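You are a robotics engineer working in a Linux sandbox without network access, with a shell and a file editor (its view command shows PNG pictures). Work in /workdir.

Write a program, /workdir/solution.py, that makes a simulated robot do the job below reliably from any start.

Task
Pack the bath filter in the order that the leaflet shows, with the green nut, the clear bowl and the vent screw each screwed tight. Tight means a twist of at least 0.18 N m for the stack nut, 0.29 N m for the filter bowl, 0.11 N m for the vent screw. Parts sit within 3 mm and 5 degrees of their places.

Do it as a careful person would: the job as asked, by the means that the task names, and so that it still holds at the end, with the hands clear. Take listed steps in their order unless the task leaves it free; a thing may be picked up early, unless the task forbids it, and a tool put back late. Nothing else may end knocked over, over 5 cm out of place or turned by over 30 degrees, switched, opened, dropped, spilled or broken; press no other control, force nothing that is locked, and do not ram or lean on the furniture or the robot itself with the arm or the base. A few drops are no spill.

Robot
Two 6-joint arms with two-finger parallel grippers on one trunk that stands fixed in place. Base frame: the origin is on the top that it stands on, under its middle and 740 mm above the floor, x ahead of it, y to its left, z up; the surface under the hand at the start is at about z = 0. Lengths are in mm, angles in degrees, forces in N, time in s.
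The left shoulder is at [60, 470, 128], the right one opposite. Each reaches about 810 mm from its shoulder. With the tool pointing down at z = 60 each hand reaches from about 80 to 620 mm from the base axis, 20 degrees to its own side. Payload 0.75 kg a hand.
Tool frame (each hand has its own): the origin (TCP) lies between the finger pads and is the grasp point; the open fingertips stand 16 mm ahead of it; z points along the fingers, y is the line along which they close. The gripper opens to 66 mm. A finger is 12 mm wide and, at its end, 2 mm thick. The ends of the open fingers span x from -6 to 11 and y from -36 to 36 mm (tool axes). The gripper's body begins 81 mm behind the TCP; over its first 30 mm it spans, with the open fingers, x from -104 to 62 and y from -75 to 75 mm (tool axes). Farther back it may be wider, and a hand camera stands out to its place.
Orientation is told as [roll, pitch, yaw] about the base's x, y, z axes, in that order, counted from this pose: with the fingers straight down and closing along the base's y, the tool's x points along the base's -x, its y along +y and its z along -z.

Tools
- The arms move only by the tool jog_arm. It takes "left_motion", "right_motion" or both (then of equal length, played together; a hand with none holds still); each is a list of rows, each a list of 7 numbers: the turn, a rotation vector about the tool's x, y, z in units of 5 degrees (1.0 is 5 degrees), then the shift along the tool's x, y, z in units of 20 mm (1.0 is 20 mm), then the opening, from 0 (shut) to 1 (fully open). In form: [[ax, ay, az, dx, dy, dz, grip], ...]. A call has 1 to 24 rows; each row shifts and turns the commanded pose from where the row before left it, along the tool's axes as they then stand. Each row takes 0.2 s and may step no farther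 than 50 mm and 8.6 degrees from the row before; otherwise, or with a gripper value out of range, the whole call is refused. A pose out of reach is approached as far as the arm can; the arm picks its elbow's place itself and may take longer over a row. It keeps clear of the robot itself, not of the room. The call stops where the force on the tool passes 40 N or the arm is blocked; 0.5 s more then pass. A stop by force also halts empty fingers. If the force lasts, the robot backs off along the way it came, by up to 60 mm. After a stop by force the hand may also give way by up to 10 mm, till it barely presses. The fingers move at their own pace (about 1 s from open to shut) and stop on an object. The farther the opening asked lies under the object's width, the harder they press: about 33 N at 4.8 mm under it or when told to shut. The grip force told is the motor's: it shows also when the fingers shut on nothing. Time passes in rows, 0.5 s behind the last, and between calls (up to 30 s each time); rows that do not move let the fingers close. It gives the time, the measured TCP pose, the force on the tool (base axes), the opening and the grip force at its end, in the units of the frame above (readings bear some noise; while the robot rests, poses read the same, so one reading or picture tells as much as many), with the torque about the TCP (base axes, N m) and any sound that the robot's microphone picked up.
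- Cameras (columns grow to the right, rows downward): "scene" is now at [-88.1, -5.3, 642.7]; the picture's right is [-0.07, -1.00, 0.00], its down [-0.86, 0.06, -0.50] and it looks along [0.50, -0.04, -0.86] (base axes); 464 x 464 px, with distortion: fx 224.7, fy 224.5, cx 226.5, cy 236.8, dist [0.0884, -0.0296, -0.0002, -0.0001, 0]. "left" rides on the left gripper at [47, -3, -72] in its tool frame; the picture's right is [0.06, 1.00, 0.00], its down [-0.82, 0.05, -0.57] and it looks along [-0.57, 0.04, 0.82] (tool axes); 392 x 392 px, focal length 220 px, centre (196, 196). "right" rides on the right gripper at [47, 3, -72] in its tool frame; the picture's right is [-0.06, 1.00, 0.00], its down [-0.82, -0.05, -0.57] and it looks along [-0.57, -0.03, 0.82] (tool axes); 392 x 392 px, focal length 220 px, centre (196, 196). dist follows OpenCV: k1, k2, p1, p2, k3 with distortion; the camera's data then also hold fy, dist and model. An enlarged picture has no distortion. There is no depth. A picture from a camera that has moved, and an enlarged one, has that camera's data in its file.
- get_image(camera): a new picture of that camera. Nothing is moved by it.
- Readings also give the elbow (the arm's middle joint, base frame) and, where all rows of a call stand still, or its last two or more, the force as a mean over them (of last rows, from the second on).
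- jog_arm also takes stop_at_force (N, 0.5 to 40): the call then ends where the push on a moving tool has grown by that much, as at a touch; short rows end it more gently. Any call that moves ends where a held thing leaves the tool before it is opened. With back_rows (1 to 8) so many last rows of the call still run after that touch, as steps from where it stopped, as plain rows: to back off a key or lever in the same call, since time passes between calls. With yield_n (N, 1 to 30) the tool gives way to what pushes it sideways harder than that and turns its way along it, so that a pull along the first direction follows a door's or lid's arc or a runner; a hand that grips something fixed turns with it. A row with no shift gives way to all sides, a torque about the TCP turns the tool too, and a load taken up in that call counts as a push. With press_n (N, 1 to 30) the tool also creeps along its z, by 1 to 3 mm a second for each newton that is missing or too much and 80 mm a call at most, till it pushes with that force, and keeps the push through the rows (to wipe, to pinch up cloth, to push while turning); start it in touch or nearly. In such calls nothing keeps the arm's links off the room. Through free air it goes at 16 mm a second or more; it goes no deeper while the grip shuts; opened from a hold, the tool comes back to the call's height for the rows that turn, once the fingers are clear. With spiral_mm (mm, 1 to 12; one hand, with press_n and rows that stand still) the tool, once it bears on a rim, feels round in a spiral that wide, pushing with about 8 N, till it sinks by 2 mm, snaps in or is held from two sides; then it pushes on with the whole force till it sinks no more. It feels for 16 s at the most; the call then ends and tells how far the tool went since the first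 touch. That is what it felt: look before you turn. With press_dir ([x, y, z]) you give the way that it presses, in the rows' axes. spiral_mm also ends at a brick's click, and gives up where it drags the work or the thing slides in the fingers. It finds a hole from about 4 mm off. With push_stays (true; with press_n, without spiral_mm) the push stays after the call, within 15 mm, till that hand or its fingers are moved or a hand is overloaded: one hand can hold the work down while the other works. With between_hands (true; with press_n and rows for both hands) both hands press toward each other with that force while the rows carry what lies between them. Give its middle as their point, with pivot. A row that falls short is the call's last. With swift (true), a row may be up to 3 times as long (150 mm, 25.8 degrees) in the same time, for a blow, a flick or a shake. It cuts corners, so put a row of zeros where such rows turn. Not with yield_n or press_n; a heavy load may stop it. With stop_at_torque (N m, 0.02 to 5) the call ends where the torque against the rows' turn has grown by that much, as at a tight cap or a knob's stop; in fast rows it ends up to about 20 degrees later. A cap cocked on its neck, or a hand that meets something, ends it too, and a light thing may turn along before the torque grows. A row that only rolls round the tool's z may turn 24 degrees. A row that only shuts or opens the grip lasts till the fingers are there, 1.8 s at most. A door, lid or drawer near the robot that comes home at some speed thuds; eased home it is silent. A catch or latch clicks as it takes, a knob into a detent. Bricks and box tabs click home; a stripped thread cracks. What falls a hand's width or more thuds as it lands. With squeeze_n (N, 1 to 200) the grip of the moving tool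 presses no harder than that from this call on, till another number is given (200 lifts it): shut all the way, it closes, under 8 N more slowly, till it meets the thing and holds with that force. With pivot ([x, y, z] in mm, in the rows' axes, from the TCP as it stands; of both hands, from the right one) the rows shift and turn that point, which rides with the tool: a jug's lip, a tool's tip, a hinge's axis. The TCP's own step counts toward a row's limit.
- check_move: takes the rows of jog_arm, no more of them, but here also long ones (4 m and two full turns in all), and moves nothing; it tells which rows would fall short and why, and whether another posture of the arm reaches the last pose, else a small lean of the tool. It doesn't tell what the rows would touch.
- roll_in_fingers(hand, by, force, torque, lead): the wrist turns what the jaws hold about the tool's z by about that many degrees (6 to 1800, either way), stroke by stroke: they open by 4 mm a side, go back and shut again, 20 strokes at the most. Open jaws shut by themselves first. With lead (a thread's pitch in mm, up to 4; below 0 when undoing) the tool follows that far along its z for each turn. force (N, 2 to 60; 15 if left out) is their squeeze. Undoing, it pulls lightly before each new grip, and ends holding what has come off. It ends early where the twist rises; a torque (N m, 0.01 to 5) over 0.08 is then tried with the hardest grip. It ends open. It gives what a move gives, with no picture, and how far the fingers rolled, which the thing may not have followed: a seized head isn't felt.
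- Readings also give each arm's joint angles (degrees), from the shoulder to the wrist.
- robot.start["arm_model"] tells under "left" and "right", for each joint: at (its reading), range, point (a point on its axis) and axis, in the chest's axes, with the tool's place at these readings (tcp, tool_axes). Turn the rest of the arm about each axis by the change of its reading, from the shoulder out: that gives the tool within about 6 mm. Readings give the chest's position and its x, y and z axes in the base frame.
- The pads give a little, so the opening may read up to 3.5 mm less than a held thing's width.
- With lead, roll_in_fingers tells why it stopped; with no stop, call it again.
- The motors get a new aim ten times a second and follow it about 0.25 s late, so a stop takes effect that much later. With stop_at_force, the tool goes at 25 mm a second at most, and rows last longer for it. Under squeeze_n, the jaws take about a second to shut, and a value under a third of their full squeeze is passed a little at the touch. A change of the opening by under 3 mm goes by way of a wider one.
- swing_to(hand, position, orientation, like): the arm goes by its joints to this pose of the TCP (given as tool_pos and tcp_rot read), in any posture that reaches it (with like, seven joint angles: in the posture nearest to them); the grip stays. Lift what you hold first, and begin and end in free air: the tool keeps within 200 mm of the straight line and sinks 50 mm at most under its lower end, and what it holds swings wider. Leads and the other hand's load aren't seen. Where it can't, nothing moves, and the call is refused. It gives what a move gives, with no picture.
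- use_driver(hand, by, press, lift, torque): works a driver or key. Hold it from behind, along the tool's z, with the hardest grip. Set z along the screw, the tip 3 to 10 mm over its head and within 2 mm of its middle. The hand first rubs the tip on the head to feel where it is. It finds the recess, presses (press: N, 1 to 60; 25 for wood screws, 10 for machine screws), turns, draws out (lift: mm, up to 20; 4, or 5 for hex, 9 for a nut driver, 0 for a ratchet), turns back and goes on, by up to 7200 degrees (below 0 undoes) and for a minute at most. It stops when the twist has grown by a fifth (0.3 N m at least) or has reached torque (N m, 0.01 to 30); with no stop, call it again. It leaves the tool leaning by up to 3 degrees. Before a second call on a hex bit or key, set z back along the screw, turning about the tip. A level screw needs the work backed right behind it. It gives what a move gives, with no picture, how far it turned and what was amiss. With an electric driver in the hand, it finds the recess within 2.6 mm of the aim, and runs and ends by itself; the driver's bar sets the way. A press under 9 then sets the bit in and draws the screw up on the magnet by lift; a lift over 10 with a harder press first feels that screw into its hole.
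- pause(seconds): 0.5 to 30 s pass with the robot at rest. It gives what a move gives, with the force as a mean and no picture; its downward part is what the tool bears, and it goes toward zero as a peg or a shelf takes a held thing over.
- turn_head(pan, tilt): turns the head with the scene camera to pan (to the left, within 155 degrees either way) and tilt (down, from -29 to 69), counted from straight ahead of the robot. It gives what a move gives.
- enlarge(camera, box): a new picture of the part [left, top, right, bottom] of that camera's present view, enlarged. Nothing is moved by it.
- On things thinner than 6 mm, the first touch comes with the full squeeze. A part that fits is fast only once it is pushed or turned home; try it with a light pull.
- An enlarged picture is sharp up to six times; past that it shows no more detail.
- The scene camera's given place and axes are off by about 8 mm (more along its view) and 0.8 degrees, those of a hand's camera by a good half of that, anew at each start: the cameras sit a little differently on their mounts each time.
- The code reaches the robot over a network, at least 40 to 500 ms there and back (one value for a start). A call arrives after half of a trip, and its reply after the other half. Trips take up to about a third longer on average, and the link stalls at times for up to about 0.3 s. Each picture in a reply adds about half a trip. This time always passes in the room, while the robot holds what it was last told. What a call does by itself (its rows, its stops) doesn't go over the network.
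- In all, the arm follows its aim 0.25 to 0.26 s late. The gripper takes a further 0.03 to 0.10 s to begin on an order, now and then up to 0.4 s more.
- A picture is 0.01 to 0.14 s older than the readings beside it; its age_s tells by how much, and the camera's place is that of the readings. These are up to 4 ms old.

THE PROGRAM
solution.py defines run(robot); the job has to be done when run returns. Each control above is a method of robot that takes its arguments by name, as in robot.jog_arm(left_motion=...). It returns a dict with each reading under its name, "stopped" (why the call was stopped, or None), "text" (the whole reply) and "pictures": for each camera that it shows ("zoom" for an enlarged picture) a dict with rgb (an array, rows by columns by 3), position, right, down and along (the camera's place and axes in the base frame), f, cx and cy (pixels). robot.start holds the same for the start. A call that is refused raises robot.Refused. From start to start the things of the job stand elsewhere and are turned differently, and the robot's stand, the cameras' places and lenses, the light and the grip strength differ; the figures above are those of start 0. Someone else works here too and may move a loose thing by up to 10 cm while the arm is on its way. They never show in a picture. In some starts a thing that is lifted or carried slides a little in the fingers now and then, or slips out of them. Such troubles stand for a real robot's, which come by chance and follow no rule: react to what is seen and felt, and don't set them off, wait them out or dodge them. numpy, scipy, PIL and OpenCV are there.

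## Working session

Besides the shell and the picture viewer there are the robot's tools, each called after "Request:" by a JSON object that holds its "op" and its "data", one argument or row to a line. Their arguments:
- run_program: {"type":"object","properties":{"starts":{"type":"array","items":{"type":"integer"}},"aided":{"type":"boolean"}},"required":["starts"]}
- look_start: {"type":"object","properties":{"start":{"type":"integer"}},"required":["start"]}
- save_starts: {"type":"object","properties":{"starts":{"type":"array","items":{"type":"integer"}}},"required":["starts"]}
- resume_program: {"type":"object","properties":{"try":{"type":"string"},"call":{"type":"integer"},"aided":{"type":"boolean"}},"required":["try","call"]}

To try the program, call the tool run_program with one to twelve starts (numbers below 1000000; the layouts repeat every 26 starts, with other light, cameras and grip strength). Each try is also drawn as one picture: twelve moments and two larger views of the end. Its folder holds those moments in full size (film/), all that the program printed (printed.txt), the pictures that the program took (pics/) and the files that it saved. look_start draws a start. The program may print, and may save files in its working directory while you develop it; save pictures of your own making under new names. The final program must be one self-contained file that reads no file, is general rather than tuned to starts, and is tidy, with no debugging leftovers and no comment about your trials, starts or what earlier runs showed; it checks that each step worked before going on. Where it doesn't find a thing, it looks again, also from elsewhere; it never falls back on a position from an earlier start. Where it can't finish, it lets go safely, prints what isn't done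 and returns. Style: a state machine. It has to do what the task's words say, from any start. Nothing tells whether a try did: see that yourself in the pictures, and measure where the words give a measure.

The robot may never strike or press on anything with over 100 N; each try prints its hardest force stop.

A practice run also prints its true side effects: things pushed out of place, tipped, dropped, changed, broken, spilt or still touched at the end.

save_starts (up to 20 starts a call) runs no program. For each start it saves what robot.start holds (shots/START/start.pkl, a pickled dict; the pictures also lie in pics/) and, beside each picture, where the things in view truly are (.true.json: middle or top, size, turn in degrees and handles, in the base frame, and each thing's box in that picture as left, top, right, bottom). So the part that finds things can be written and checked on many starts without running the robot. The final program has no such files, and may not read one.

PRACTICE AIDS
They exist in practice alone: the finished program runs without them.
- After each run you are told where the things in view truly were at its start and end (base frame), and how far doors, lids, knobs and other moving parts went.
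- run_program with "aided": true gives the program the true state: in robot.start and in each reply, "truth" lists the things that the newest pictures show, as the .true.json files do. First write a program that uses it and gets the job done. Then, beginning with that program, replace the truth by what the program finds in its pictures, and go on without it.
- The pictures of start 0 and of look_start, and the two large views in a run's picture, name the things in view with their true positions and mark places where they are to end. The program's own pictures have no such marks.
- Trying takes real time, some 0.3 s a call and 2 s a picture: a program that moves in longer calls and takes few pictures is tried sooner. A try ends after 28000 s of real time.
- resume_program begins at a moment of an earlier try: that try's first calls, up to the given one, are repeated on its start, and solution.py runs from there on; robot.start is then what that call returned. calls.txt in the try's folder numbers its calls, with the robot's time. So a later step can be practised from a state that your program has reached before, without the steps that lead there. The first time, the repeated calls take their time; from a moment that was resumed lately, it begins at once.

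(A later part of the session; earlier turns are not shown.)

View /workdir/v/a.png

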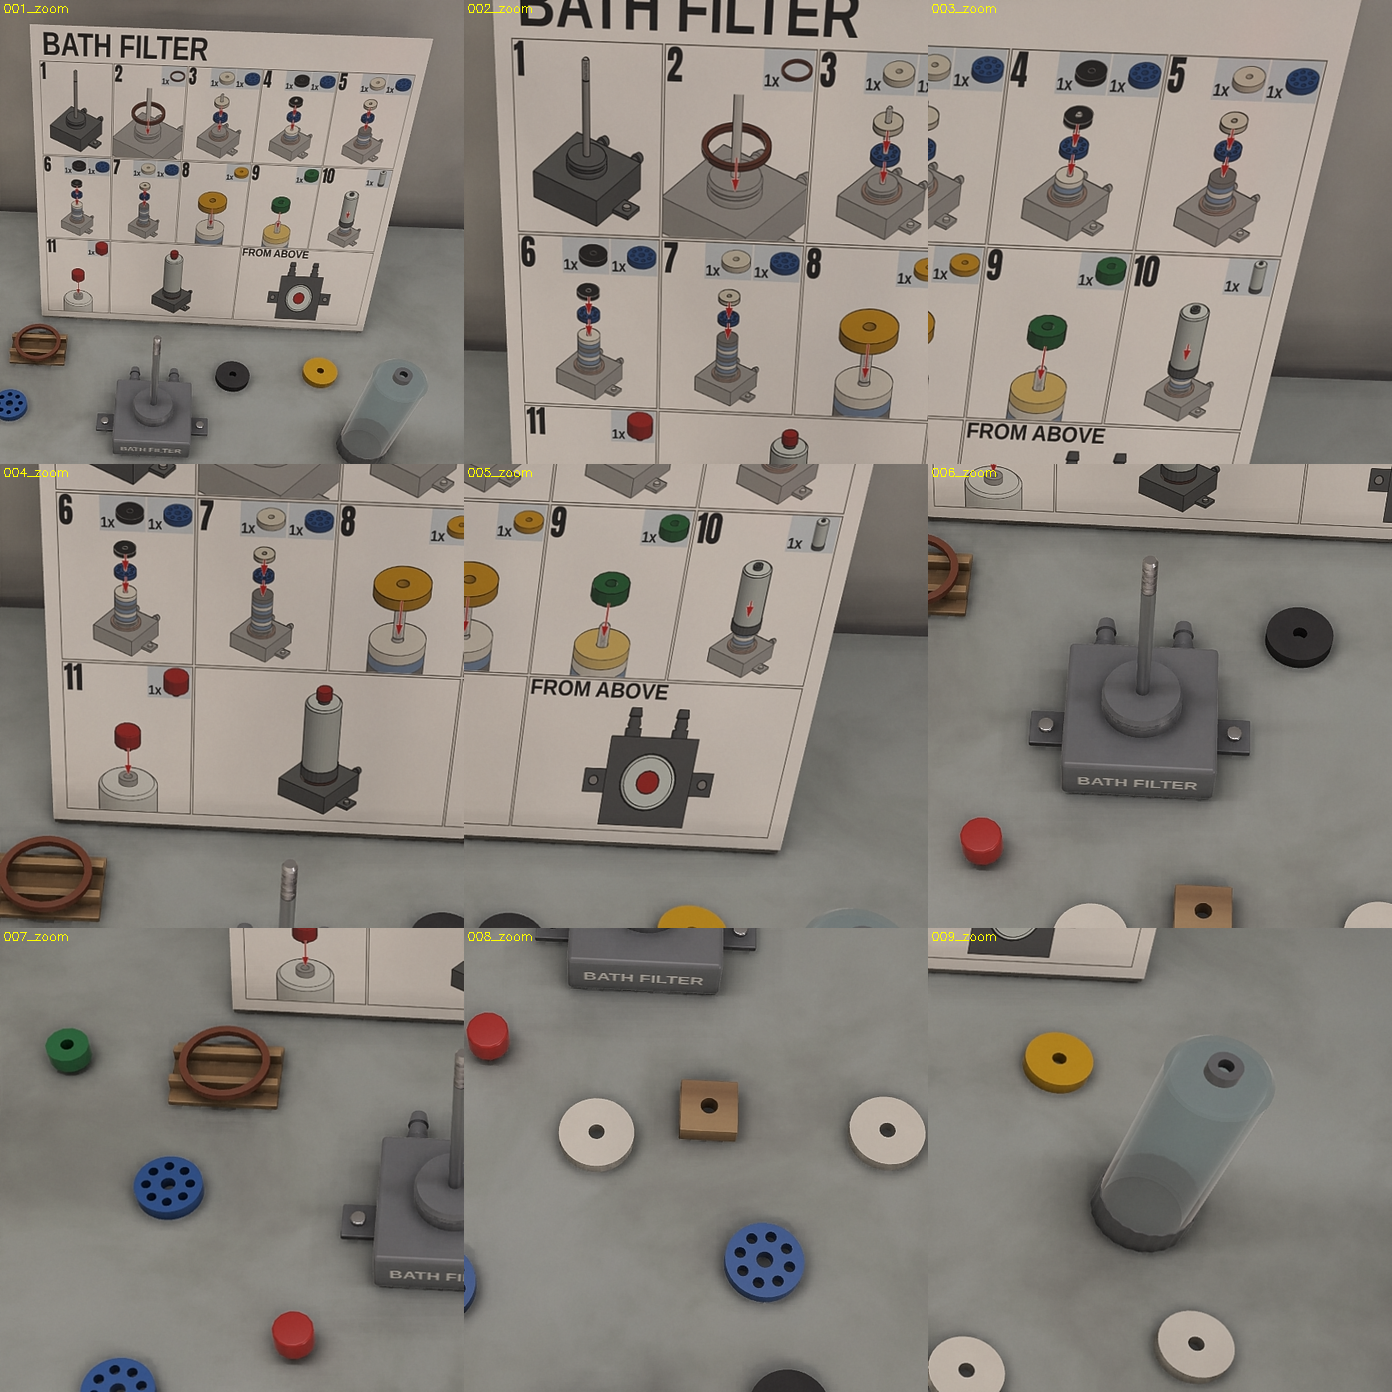

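```bash
cd /workdir; cat > solution.py <<'E'
import numpy as np, time
def show(tag,r,h='right'):
    print(tag, r.get('clock'), r.get(h+'_tool_pos'), r.get(h+'_tcp_rot'), r.get(h+'_contact_force'), r.get(h+'_moment'), r.get(h+'_width'), r.get(h+'_joint angles'), r['stopped'], list(r.get('pictures',{})))
def run(robot):
    show('start',robot.start)
    r=robot.jog_arm(right_motion=[[0,0,0,0,0,0,1]])
    print(r['text']); print(r.keys())
    for i in range(2):
        r=robot.jog_arm(right_motion=[[0,0,0,0,0,0,1]]); show('zero',r)
    r=robot.swing_to(hand='right',position=[330,-60,240],orientation=[0,0,0]); print(r['text']); show('swing',r)
    r=robot.jog_arm(right_motion=[[0,0,0,0,0,0,1]]); show('zero',r)
    for ax in range(3):
        for sgn in (1,1,1,1,-1,-1,-1,-1):
            row=[0,0,0,0,0,0,1]; row[3+ax]=sgn*0.1
            r=robot.jog_arm(right_motion=[row]); show(f'ax{ax} {sgn}',r)
    r=robot.pause(seconds=1); show('pause',r)
    r=robot.check_move(right_motion=[[0,0,0,0,20,0,1]]); print(r['text'])
    r=robot.get_image(camera='right'); print(r['text']); print(r.keys())
    r=robot.turn_head(pan=0,tilt=55); print(r['text']); print(r.keys(), r['pictures'].keys())
E
```

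```text
(no output)
```

Request:
{"op": "run_program", "data": {
  "starts": [6]
}}

```text
start 6: the program ran to its end; ended at 29 s after 33 calls; force stops 0; side effects: none; picture: runs/005_start6/film.png
truly, at the start (base frame, mm): seal ring middle [475.0, 150.0, 14.0], turned -90.0 degrees; grid disc middle [382.0, 175.0, 4.0], turned -40.0 degrees; felt pad middle [256.0, -268.0, 4.0], turned 136.0 degrees; grid disc middle [160.0, 221.0, 4.0], turned 114.0 degrees; carbon pad middle [71.0, -84.0, 4.0], turned -42.0 degrees; grid disc middle [129.0, 102.0, 4.0], turned 122.0 degrees; felt pad middle [232.0, -140.0, 4.0], turned -121.0 degrees; grid disc middle [151.0, -71.0, 4.0], turned -59.0 degrees; carbon pad middle [442.0, -98.0, 4.0], turned -22.0 degrees; grid disc middle [239.0, 184.0, 4.0], turned -74.0 degrees; felt pad middle [222.0, 22.0, 4.0], turned -3.0 degrees; press disc middle [454.0, -207.0, 4.0], turned 39.0 degrees; stack nut middle [484.0, 253.0, 7.0], turned 111.0 degrees; filter bowl middle [349.0, -249.0, 65.0], turned 112.0 degrees; vent screw middle [277.0, 87.0, 11.0], turned -51.0 degrees; trial strip middle [367.0, 347.0, 14.0], turned -95.0 degrees
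truly, at the end (base frame, mm): seal ring middle [475.0, 150.0, 14.0], turned -90.0 degrees; grid disc middle [382.0, 175.0, 4.0], turned -40.0 degrees; felt pad middle [256.0, -268.0, 4.0], turned 136.0 degrees; grid disc middle [160.0, 221.0, 4.0], turned 114.0 degrees; carbon pad middle [71.0, -84.0, 4.0], turned -42.0 degrees; grid disc middle [129.0, 102.0, 4.0], turned 122.0 degrees; felt pad middle [232.0, -140.0, 4.0], turned -121.0 degrees; grid disc middle [151.0, -71.0, 4.0], turned -59.0 degrees; carbon pad middle [442.0, -98.0, 4.0], turned -22.0 degrees; grid disc middle [239.0, 184.0, 4.0], turned -74.0 degrees; felt pad middle [222.0, 22.0, 4.0], turned -3.0 degrees; press disc middle [454.0, -207.0, 4.0], turned 39.0 degrees; stack nut middle [484.0, 253.0, 7.0], turned 111.0 degrees; filter bowl middle [349.0, -249.0, 65.0], turned 112.0 degrees; vent screw middle [277.0, 87.0, 11.0], turned -51.0 degrees; trial strip middle [367.0, 347.0, 14.0], turned -95.0 degrees
.8, 32.0, 0.0, 44.7, 0.0, 105.5, 56.6] None []
ax2 1 20.4 [330.7, -56.8, 218.8] [-1.8, 1.1, 0.1] [14.4, 22.4, 8.9] [-0.21, 0.17, -0.02] 66.0 [56.8, 31.9, 0.0, 45.2, 0.0, 105.1, 56.6] None []
ax2 1 21.2 [330.4, -57.4, 217.2] [-1.8, 1.2, 0.1] [9.4, 15.2, 5.9] [-0.21, 0.22, -0.01] 66.0 [56.7, 31.6, 0.0, 46.0, 0.0, 104.6, 56.6] None []
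ax2 1 22.1 [330.8, -57.1, 215.0] [-1.8, 1.1, 0.1] [14.1, 22.3, 8.3] [-0.24, 0.19, -0.01] 66.0 [56.7, 31.6, 0.0, 46.4, 0.0, 104.1, 56.6] None []
ax2 -1 22.9 [330.5, -57.7, 215.9] [-1.8, 1.1, 0.1] [10.1, 15.2, 4.4] [-0.06, 0.08, -0.01] 66.0 [56.7, 31.4, 0.0, 46.6, 0.0, 104.1, 56.6] None []
ax2 -1 23.7 [330.1, -58.1, 217.3] [-1.9, 1.2, 0.1] [-2.2, -3.1, -8.4] [0.28, -0.13, 0.01] 66.0 [56.7, 31.4, 0.0, 46.4, 0.0, 104.5, 56.6] None []
ax2 -1 24.6 [330.0, -58.4, 220.1] [-1.7, 1.1, 0.1] [-3.8, -5.3, -7.0] [0.27, -0.11, 0.02] 66.0 [56.7, 31.3, 0.0, 45.8, 0.0, 104.9, 56.6] None []
ax2 -1 25.4 [329.8, -58.8, 223.7] [-1.6, 1.0, 0.0] [-4.7, -6.7, -8.0] [0.32, -0.13, -0.02] 66.0 [56.7, 31.3, 0.0, 45.2, 0.0, 105.4, 56.6] None []
pause 27.0 [329.8, -58.7, 224.2] [-1.6, 1.0, 0.0] [-3.1, -6.0, -7.9] [0.26, -0.12, -0.02] 66.0 [56.7, 31.3, 0.0, 45.2, 0.0, 105.4, 56.6] None []
right hand would fall short: row 1 (row 1: the arm is stretched; short by 366.0 mm and 0.0 degrees; no clear posture reaches the last pose from here)
taken
dict_keys(['stopped', 'text', 'taken', 'pictures'])
clock: 28.6
left_tool_pos: [367.8, 385.2, 279.6]
left_tcp_rot: [0.2, 0.7, 0.1]
left_contact_force: [0.4, -1.4, 0.6]
left_moment: [0.05, 0.02, 0.01]
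left_width: 66.0
left_grip_force: 0.0
left_joint angles: [15.4, -6.4, 0.0, 87.5, 0.0, 99.6, 15.5]
left_elbow: [85.0, 462.9, 432.9]
right_tool_pos: [329.9, -58.7, 224.5]
right_tcp_rot: [-1.5, 1.0, 0.0]
right_contact_force: [-2.8, -4.8, -6.6]
right_moment: [0.24, -0.14, 0.01]
right_width: 66.0
right_grip_force: 0.0
right_joint angles: [56.7, 31.3, 0.0, 45.1, 0.0, 105.4, 56.6]
right_elbow: [173.1, -296.9, 354.1]
chest position: [0.1, -0.1, 127.9]
chest axes: [[1.0, 0.0, 0.0], [0.0, 1.0, 0.0], [0.0, 0.0, 1.0]]
head pan, tilt: [0.0, 55.0]
dict_keys(['stopped', 'text', 'clock', 'left_tool_pos', 'left_tcp_rot', 'left_contact_force', 'left_moment', 'left_width', 'left_grip_force', 'left_joint angles', 'left_elbow', 'right_tool_pos', 'right_tcp_rot', 'right_contact_force', 'right_moment', 'right_width', 'right_grip_force', 'right_joint angles', 'right_elbow', 'chest position', 'chest axes', 'head pan, tilt', 'pictures']) dict_keys([])
```

```bash
cd /workdir; cat runs/005*/printed.txt; ls runs/005*/pics | wc -l
```

```text
start 0.0 [300.8, -470.4, 325.0] [-0.1, 0.7, 0.1] [0.6, 0.3, -0.2] [0.0, 0.0, 0.0] 66.0 [0.1, -19.1, 0.0, 90.9, -0.1, 108.9, -0.1] None ['scene', 'right', 'left']
clock: 0.8
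left_tool_pos: [367.8, 385.0, 279.5]
left_tcp_rot: [0.3, 0.8, 0.1]
left_contact_force: [2.5, -0.9, 2.4]
left_mean force: [2.36, -1.12, 1.75]
left_moment: [0.15, 0.23, 0.03]
left_width: 66.0
left_grip_force: 0.0
left_joint angles: [15.5, -6.3, 0.0, 87.5, -0.1, 99.8, 15.5]
left_elbow: [85.0, 462.9, 432.9]
right_tool_pos: [300.8, -470.4, 325.0]
right_tcp_rot: [-0.1, 0.7, 0.1]
right_contact_force: [-2.3, 0.6, -1.9]
right_mean force: [-1.58, -0.02, -2.17]
right_moment: [-0.02, -0.21, 0.0]
right_width: 66.0
right_grip_force: 0.0
right_joint angles: [0.0, -19.1, 0.0, 90.9, -0.1, 108.9, -0.1]
right_elbow: [17.9, -470.1, 431.1]
right joints allow a turn about the tool's z of: [170.0, -170.0]
chest position: [0.1, -0.1, 127.9]
chest axes: [[1.0, 0.0, 0.0], [0.0, 1.0, 0.0], [0.0, 0.0, 1.0]]
head pan, tilt: [3.4, 64.5]
dict_keys(['stopped', 'text', 'clock', 'left_tool_pos', 'left_tcp_rot', 'left_contact_force', 'left_mean force', 'left_moment', 'left_width', 'left_grip_force', 'left_joint angles', 'left_elbow', 'right_tool_pos', 'right_tcp_rot', 'right_contact_force', 'right_mean force', 'right_moment', 'right_width', 'right_grip_force', 'right_joint angles', 'right_elbow', "right joints allow a turn about the tool's z of", 'chest position', 'chest axes', 'head pan, tilt', 'pictures'])
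zero 1.6 [300.8, -470.4, 325.0] [-0.1, 0.7, 0.1] [-2.8, 0.0, -2.6] [0.02, -0.23, 0.03] 66.0 [0.0, -19.1, 0.0, 90.9, -0.1, 108.9, -0.1] None []
zero 2.5 [300.8, -470.4, 325.0] [-0.1, 0.7, 0.1] [-1.9, 0.8, -2.5] [0.01, -0.19, 0.06] 66.0 [0.0, -19.1, 0.0, 90.9, -0.1, 108.9, -0.1] None []
clock: 4.4
left_tool_pos: [367.8, 385.1, 279.5]
left_tcp_rot: [0.3, 0.7, 0.1]
left_contact_force: [2.3, -1.1, 2.2]
left_moment: [0.14, 0.12, 0.04]
left_width: 66.0
left_grip_force: 0.1
left_joint angles: [15.5, -6.4, 0.0, 87.5, -0.1, 99.7, 15.5]
left_elbow: [85.0, 462.9, 432.9]
right_tool_pos: [328.2, -61.0, 233.2]
right_tcp_rot: [-1.0, 0.7, 0.3]
right_contact_force: [-11.0, -16.4, -8.3]
right_moment: [-0.11, 0.15, 0.03]
right_width: 66.0
right_grip_force: 0.1
right_joint angles: [56.7, 30.5, 0.0, 44.7, 0.1, 106.1, 56.4]
right_elbow: [172.1, -300.1, 355.9]
chest position: [0.1, -0.1, 127.9]
chest axes: [[1.0, 0.0, 0.0], [0.0, 1.0, 0.0], [0.0, 0.0, 1.0]]
head pan, tilt: [3.4, 64.5]
swing 4.4 [328.2, -61.0, 233.2] [-1.0, 0.7, 0.3] [-11.0, -16.4, -8.3] [-0.11, 0.15, 0.03] 66.0 [56.7, 30.5, 0.0, 44.7, 0.1, 106.1, 56.4] None []
zero 5.2 [328.4, -60.8, 233.2] [-1.0, 0.7, 0.2] [-7.6, -12.5, -6.0] [-0.19, 0.23, 0.07] 66.0 [56.7, 30.5, 0.0, 44.6, 0.1, 106.1, 56.5] None []
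ax0 1 6.1 [329.0, -60.0, 233.2] [-0.8, 0.6, 0.1] [2.0, 4.5, 5.2] [-0.23, 0.23, 0.03] 66.0 [56.7, 30.6, 0.0, 44.6, 0.1, 105.9, 56.6] None []
ax0 1 6.9 [328.0, -59.7, 228.8] [-1.1, 0.8, 0.0] [10.2, 13.6, 7.4] [-0.2, 0.24, 0.08] 66.0 [56.8, 30.6, 0.0, 45.4, 0.1, 105.4, 56.8] None []
ax0 1 7.7 [326.3, -58.9, 225.8] [-1.4, 1.0, 0.0] [11.3, 17.4, 8.6] [-0.22, 0.24, 0.03] 66.0 [57.0, 30.6, 0.0, 46.0, 0.1, 105.1, 57.0] None []
ax0 1 8.6 [324.6, -58.0, 224.6] [-1.5, 1.0, 0.0] [12.4, 18.8, 8.9] [-0.21, 0.24, 0.06] 66.0 [57.3, 30.6, 0.0, 46.2, 0.1, 105.0, 57.2] None []
ax0 -1 9.4 [324.4, -58.2, 224.3] [-1.6, 1.0, 0.0] [2.0, 1.5, -3.2] [0.04, 0.08, 0.01] 66.0 [57.3, 30.6, 0.0, 46.3, 0.1, 105.0, 57.2] None []
ax0 -1 10.2 [324.5, -58.2, 224.6] [-1.5, 1.0, 0.1] [-5.3, -7.6, -7.7] [0.28, -0.11, 0.01] 66.0 [57.3, 30.5, 0.0, 46.3, 0.1, 105.0, 57.2] None []
ax0 -1 11.1 [325.9, -58.9, 229.4] [-1.1, 0.7, 0.1] [-8.7, -12.7, -8.6] [0.28, -0.07, 0.0] 66.0 [57.1, 30.5, 0.0, 45.5, 0.1, 105.4, 56.9] None []
ax0 -1 11.9 [328.4, -59.4, 232.4] [-0.8, 0.5, 0.1] [-11.4, -17.0, -10.1] [0.29, -0.07, 0.02] 66.0 [56.8, 30.5, 0.0, 44.9, 0.1, 105.6, 56.7] None []
ax1 1 12.7 [329.1, -58.8, 233.0] [-0.8, 0.5, 0.1] [-12.6, -16.8, -9.9] [0.32, -0.11, 0.01] 66.0 [56.8, 30.9, 0.0, 44.1, 0.1, 106.0, 56.7] None []
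ax1 1 13.6 [329.8, -57.2, 232.1] [-0.8, 0.5, 0.1] [-11.6, -18.5, -11.1] [0.31, -0.13, 0.05] 66.0 [56.8, 31.4, 0.0, 43.3, 0.1, 106.2, 56.7] None []
ax1 1 14.4 [330.8, -55.7, 232.7] [-0.8, 0.5, 0.0] [-10.9, -18.8, -11.1] [0.31, -0.1, 0.05] 66.0 [56.8, 32.0, 0.0, 42.2, 0.1, 106.8, 56.8] None []
ax1 1 15.2 [331.5, -53.2, 232.1] [-0.8, 0.6, 0.0] [-12.3, -19.8, -11.7] [0.29, -0.11, 0.04] 66.0 [56.9, 32.9, 0.0, 40.8, 0.1, 107.3, 56.9] None []
ax1 -1 16.2 [331.4, -53.3, 231.6] [-0.9, 0.6, 0.0] [7.3, 10.9, 8.7] [-0.24, 0.21, 0.01] 66.0 [56.9, 32.9, 0.0, 40.8, 0.0, 107.4, 56.9] None []
ax1 -1 17.1 [331.4, -53.5, 225.7] [-1.4, 0.9, 0.0] [10.6, 17.7, 8.1] [-0.22, 0.21, 0.0] 66.0 [56.9, 33.0, 0.0, 42.0, 0.0, 106.7, 56.9] None []
ax1 -1 17.9 [330.8, -54.6, 222.3] [-1.8, 1.2, 0.1] [15.1, 23.7, 9.1] [-0.25, 0.21, 0.02] 66.0 [56.9, 32.8, 0.0, 43.0, 0.0, 106.4, 56.8] None []
ax1 -1 18.7 [330.5, -56.7, 222.0] [-1.8, 1.2, 0.1] [14.9, 22.7, 8.9] [-0.23, 0.25, 0.0] 66.0 [56.8, 32.2, 0.0, 44.1, 0.0, 105.9, 56.7] None []
ax2 1 19.6 [330.9, -56.7, 220.3] [-1.8, 1.2, 0.1] [15.4, 22.9, 9.4] [-0.22, 0.2, 0.01] 66.0 [56.8, 32.0, 0.0, 44.7, 0.0, 105.5, 56.6] None []
ax2 1 20.4 [330.7, -56.8, 218.8] [-1.8, 1.1, 0.1] [14.4, 22.4, 8.9] [-0.21, 0.17, -0.02] 66.0 [56.8, 31.9, 0.0, 45.2, 0.0, 105.1, 56.6] None []
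ax2 1 21.2 [330.4, -57.4, 217.2] [-1.8, 1.2, 0.1] [9.4, 15.2, 5.9] [-0.21, 0.22, -0.01] 66.0 [56.7, 31.6, 0.0, 46.0, 0.0, 104.6, 56.6] None []
ax2 1 22.1 [330.8, -57.1, 215.0] [-1.8, 1.1, 0.1] [14.1, 22.3, 8.3] [-0.24, 0.19, -0.01] 66.0 [56.7, 31.6, 0.0, 46.4, 0.0, 104.1, 56.6] None []
ax2 -1 22.9 [330.5, -57.7, 215.9] [-1.8, 1.1, 0.1] [10.1, 15.2, 4.4] [-0.06, 0.08, -0.01] 66.0 [56.7, 31.4, 0.0, 46.6, 0.0, 104.1, 56.6] None []
ax2 -1 23.7 [330.1, -58.1, 217.3] [-1.9, 1.2, 0.1] [-2.2, -3.1, -8.4] [0.28, -0.13, 0.01] 66.0 [56.7, 31.4, 0.0, 46.4, 0.0, 104.5, 56.6] None []
ax2 -1 24.6 [330.0, -58.4, 220.1] [-1.7, 1.1, 0.1] [-3.8, -5.3, -7.0] [0.27, -0.11, 0.02] 66.0 [56.7, 31.3, 0.0, 45.8, 0.0, 104.9, 56.6] None []
ax2 -1 25.4 [329.8, -58.8, 223.7] [-1.6, 1.0, 0.0] [-4.7, -6.7, -8.0] [0.32, -0.13, -0.02] 66.0 [56.7, 31.3, 0.0, 45.2, 0.0, 105.4, 56.6] None []
pause 27.0 [329.8, -58.7, 224.2] [-1.6, 1.0, 0.0] [-3.1, -6.0, -7.9] [0.26, -0.12, -0.02] 66.0 [56.7, 31.3, 0.0, 45.2, 0.0, 105.4, 56.6] None []
right hand would fall short: row 1 (row 1: the arm is stretched; short by 366.0 mm and 0.0 degrees; no clear posture reaches the last pose from here)
taken
dict_keys(['stopped', 'text', 'taken', 'pictures'])
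clock: 28.6
left_tool_pos: [367.8, 385.2, 279.6]
left_tcp_rot: [0.2, 0.7, 0.1]
left_contact_force: [0.4, -1.4, 0.6]
left_moment: [0.05, 0.02, 0.01]
left_width: 66.0
left_grip_force: 0.0
left_joint angles: [15.4, -6.4, 0.0, 87.5, 0.0, 99.6, 15.5]
left_elbow: [85.0, 462.9, 432.9]
right_tool_pos: [329.9, -58.7, 224.5]
right_tcp_rot: [-1.5, 1.0, 0.0]
right_contact_force: [-2.8, -4.8, -6.6]
right_moment: [0.24, -0.14, 0.01]
right_width: 66.0
right_grip_force: 0.0
right_joint angles: [56.7, 31.3, 0.0, 45.1, 0.0, 105.4, 56.6]
right_elbow: [173.1, -296.9, 354.1]
chest position: [0.1, -0.1, 127.9]
chest axes: [[1.0, 0.0, 0.0], [0.0, 1.0, 0.0], [0.0, 0.0, 1.0]]
head pan, tilt: [0.0, 55.0]
dict_keys(['stopped', 'text', 'clock', 'left_tool_pos', 'left_tcp_rot', 'left_contact_force', 'left_moment', 'left_width', 'left_grip_force', 'left_joint angles', 'left_elbow', 'right_tool_pos', 'right_tcp_rot', 'right_contact_force', 'right_moment', 'right_width', 'right_grip_force', 'right_joint angles', 'right_elbow', 'chest position', 'chest axes', 'head pan, tilt', 'pictures']) dict_keys([])
8
```

```bash
cd /workdir; cat > dev.py <<'E'
import pickle, json, numpy as np, cv2, glob
from PIL import Image
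def load(s): return pickle.load(open(f'/workdir/shots/{s}/start.pkl','rb'))
def truth(s,c='scene'): return json.load(open(f'/workdir/shots/{s}/pics/000_{c}.true.json'))['things']
def pic(path):
    p=json.load(open(path[:-4]+'.json'))
    for k in ('position','right','down','along','dist'):
        if k in p: p[k]=np.array(p[k],float)
    p['rgb']=np.array(Image.open(path).convert('RGB'))
    return p
def proj(p,X):
    X=np.asarray(X,float)
    R=np.array([p['right'],p['down'],p['along']])
    c=(X-p['position'])@R.T
    x=c[...,0]/c[...,2];y=c[...,1]/c[...,2]
    if 'dist' in p:
        k1,k2,p1,p2,k3=p['dist'];r2=x*x+y*y
        g=1+k1*r2+k2*r2*r2+k3*r2**3
        x,y=x*g+2*p1*x*y+p2*(r2+2*x*x),y*g+p1*(r2+2*y*y)+2*p2*x*y
    return np.stack([p['f']*x+p['cx'],p.get('fy',p['f'])*y+p['cy']],-1)
def ray(p,u,v):
    x=(u-p['cx'])/p['f'];y=(v-p['cy'])/p.get('fy',p['f'])
    if 'dist' in p:
        x,y=cv2.undistortPoints(np.array([[[x,y]]],float),np.eye(3),np.array(p['dist']))[0,0]
    d=x*p['right']+y*p['down']+p['along']
    return d/np.linalg.norm(d)
def onplane(p,u,v,z):
    d=ray(p,u,v); return p['position']+d*(z-p['position'][2])/d[2]
def top(p,x0,x1,y0,y1,z=0,s=1.0):
    xs=np.arange(x1,x0,-s);ys=np.arange(y1,y0,-s)
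    X,Y=np.meshgrid(xs,ys,indexing='ij')
    uv=proj(p,np.stack([X,Y,np.full_like(X,z)],-1)).astype(np.float32)
    return cv2.remap(p['rgb'],uv[...,0],uv[...,1],cv2.INTER_CUBIC)
E
python3 - <<'E'
from dev import *
ims=[]
for s in range(26):
    p=load(s)['pictures']['scene']
    im=top(p,150.,600.,-300.,200.,0,2.0)
    for x in range(200,600,100): cv2.line(im,(0,(600-x)//2),(249,(600-x)//2),(255,255,0),1)
    for y in range(-200,200,100): cv2.line(im,((200-y)//2,0),((200-y)//2,224),(255,0,0) if y==0 else (255,255,0),1)
    cv2.putText(im,str(s),(5,20),0,0.7,(255,255,255),2)
    ims.append(im)
while len(ims)<30: ims.append(ims[0]*0)
Image.fromarray(np.vstack([np.hstack(ims[i:i+6]) for i in range(0,30,6)])).save('v/a.png')
p=pic('runs/004_start6/pics/006_zoom.png')
for n,(u,v),z in [('boltL',(118,260),6),('boltR',(306,269),6),('frontL bottom',(133,329),0),('frontR bottom',(288,335),0)]:
    print(n,onplane(p,u,v,z))
for z in (30,35,40,45): print(z,onplane(p,135,297,z),onplane(p,290,303,z),onplane(p,143,181,z),onplane(p,290,187,z))
for z in (45,50,55,60): print(z,onplane(p,214,228,z),onplane(p,174,227,z),onplane(p,254,229,z))
for z in (150,160,170,180): print(z,onplane(p,223,96,z))
E
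```

```text
boltL [360.89375894  56.44896425   6.        ]
boltR [361.04196527 -57.90516773   6.        ]
frontL bottom [315.78798171  44.31307968   0.        ]
frontR bottom [317.05361893 -48.22402992   0.        ]
30 [318.30328002  42.75090472  30.        ] [319.47158275 -46.58291147  30.        ] [402.46713139  43.61147897  30.        ] [403.19027103 -45.34566843  30.        ]
35 [314.90595437  42.43093351  35.        ] [316.06463511 -46.1671405   35.        ] [398.37664275  43.28442018  35.        ] [399.0938267  -44.94008724  35.        ]
40 [311.50862873  42.1109623   40.        ] [312.65768746 -45.75136953  40.        ] [394.2861541   42.95736138  40.        ] [394.99738236 -44.53450605  40.        ]
45 [308.11130308  41.79099108  45.        ] [309.25073982 -45.33559856  45.        ] [390.19566546  42.63030258  45.        ] [390.90093803 -44.12892486  45.        ]
45 [358.51928374  -0.63598444  45.        ] [357.85784906  22.52544275  45.        ] [359.18016088 -23.77788828  45.        ]
50 [354.69628692  -0.59768023  50.        ] [354.04043773  22.36815984  50.        ] [355.35158327 -23.54416182  50.        ]
55 [350.87329009  -0.55937602  55.        ] [350.22302641  22.21087692  55.        ] [351.52300566 -23.31043535  55.        ]
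60 [347.05029327  -0.52107181  60.        ] [346.40561508  22.05359401  60.        ] [347.69442805 -23.07670888  60.        ]
150 [360.43572023  -1.0210517  150.        ]
160 [351.10220103  -0.92002416 160.        ]
170 [341.76868183  -0.81899661 170.        ]
180 [332.43516263  -0.71796907 180.        ]
```

View /workdir/v/a.png

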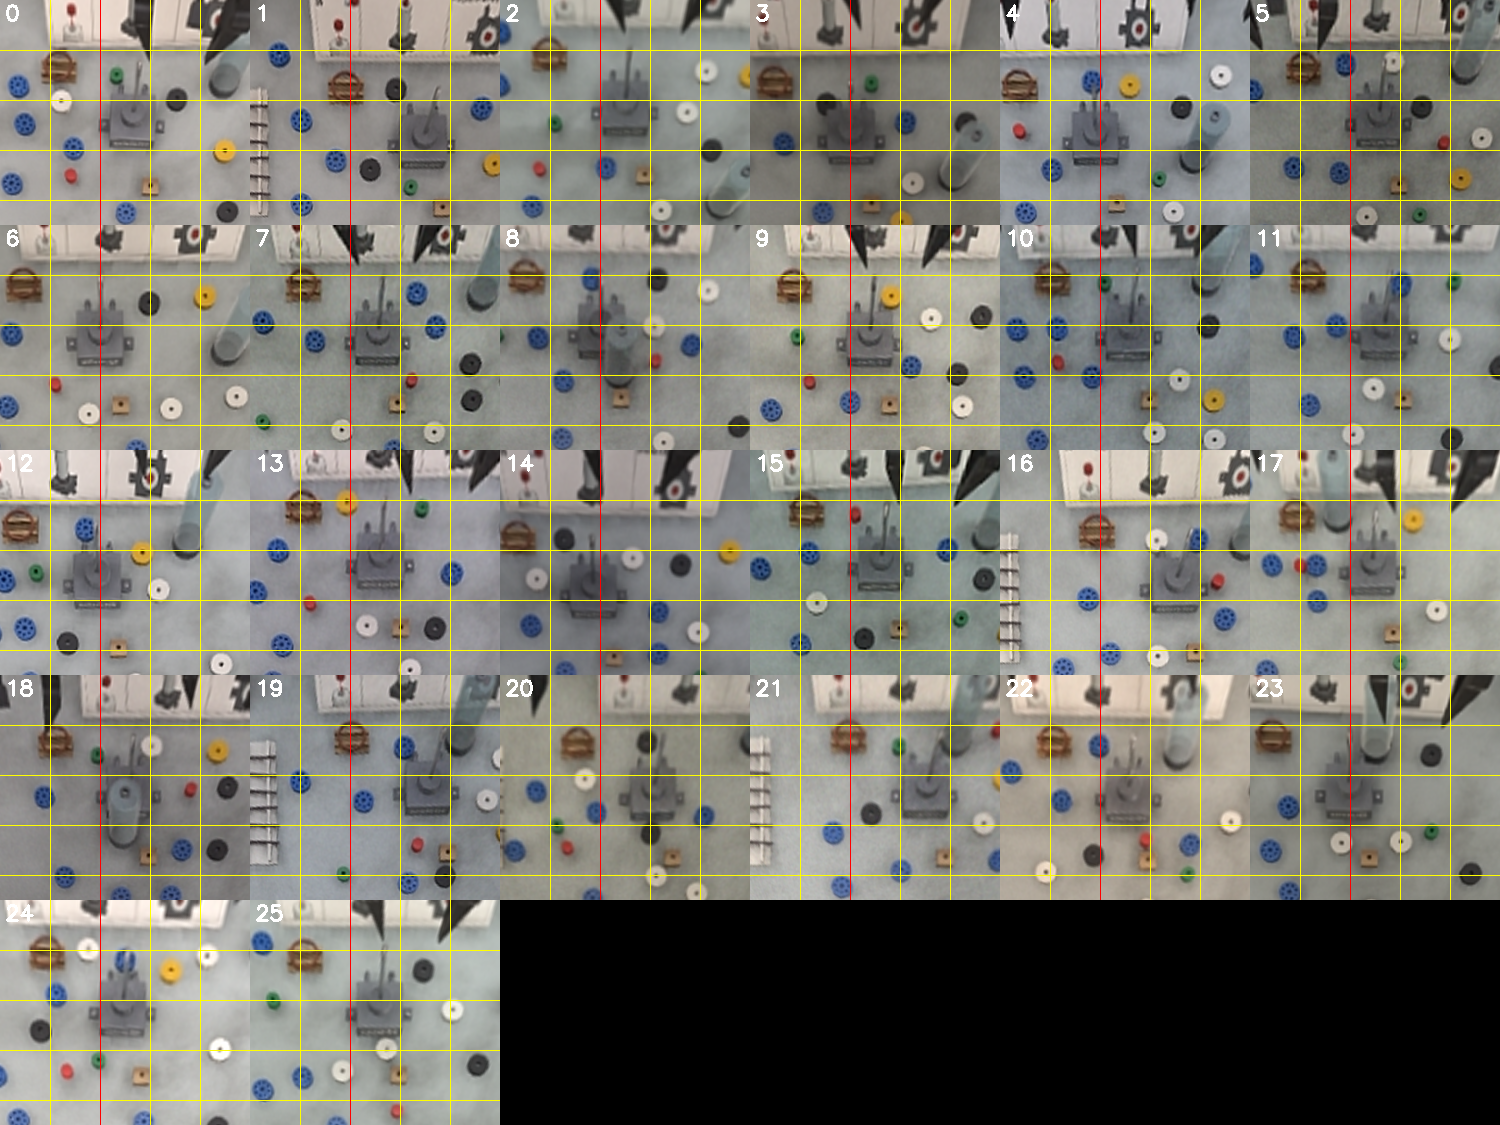

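```bash
cd /workdir; cat > kin.py <<'E'
import numpy as np
from scipy.spatial.transform import Rotation as Rot
R0=np.diag([-1.,1,-1])
def rv(w): return Rot.from_rotvec(np.radians(w)).as_matrix()
def logr(R): return np.degrees(Rot.from_matrix(R).as_rotvec())
def Rz(a): return rv([0,0,a])
def Ry(a): return rv([0,a,0])
def Rx(a): return rv([a,0,0])
def rpy2R(r): return Rot.from_euler('xyz',r,degrees=True).as_matrix()@R0
def R2rpy(R): return Rot.from_matrix(R@R0).as_euler('xyz',degrees=True)
SH={'left':np.array([60.,470,128]),'right':np.array([60.,-470,128])}
def q6(h,q7):
    s=-1 if h=='left' else 1
    return np.array([s*q7[0],q7[1],q7[3],s*q7[4],q7[5],s*q7[6]])
def fk(h,q,full=False):
    R1=Rz(q[0]);R2=R1@Ry(q[1]);e=SH[h]+R2@[60,0,300.]
    R3=R2@Ry(q[2]);w=e+R3@[0,0,300.];R4=R3@Rz(q[3]);R5=R4@Ry(q[4]);R6=R5@Rz(q[5])
    p=w+R6@[0,0,200.]
    if full: return p,R6,[SH[h],SH[h],e,w,w,w],[R1[:,2],R1[:,1],R2[:,1],R3[:,2],R4[:,1],R5[:,2]]
    return p,R6
def ik(h,p,R):
    w=p-R[:,2]*200-SH[h];r=np.hypot(w[0],w[1]);d=np.linalg.norm(w);a=np.hypot(60,300)
    c=(d*d-a*a-300**2)/(2*a*300)
    if abs(c)>1: return None
    g=np.arccos(c);off=np.degrees(np.arctan2(60,300))
    up=np.degrees(np.arctan2(r,w[2])-np.arctan2(300*np.sin(g),a+300*np.cos(g)))
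    q=[np.degrees(np.arctan2(w[1],w[0])),up-off,np.degrees(g)+off]
    M=(Rz(q[0])@Ry(q[1]+q[2])).T@R
    return np.array(q+list(Rot.from_matrix(M).as_euler('ZYZ',degrees=True)))
def pose(h,r): return np.array(r[h+'_tool_pos']),rpy2R(r[h+'_tcp_rot'])
def aim(h,p,tilt=0,roll=0):
    az=np.degrees(np.arctan2(p[1]-SH[h][1],p[0]-SH[h][0]))
    return Rz(az)@Ry(-tilt)@R0@Rz(roll)
E
cat > exp2.py <<'E'
import pickle
def run(robot):
    log=[]
    rng=np.random.default_rng(1)
    log.append(('start',robot.start))
    for h,sg in (('right',-1),('left',1)):
        n=0
        while n<18:
            p=np.array([rng.uniform(160,380),sg*rng.uniform(-20,260),rng.uniform(195,260)])
            R=aim(h,p,rng.uniform(-15,30),rng.uniform(-150,150))
            q=ik(h,p,R)
            if q is None or q[2]<30 or abs(q[4])>120: continue
            look=R@[-0.57,0,0.82]; c=p+R@[47,0,-72]; hit=c-look*c[2]/look[2]
            if not(120<hit[0]<480 and abs(hit[1])<260): continue
            try: r=robot.swing_to(hand=h,position=list(p),orientation=list(R2rpy(R)))
            except robot.Refused as e: print('refused',e); continue
            r=robot.pause(seconds=0.5)
            im=robot.get_image(camera=h)
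            log.append((h,p,R,r,im)); n+=1
            print(h,p.round(1),R2rpy(R).round(1),r[h+'_tool_pos'],r[h+'_tcp_rot'],r[h+'_joint angles'],q.round(1))
        robot.swing_to(hand=h,position=[300,sg*470,320],orientation=[0,0,0])
    pickle.dump(log,open('log.pkl','wb'))
E
cat kin.py exp2.py > solution.py
```

```text
(no output)
```

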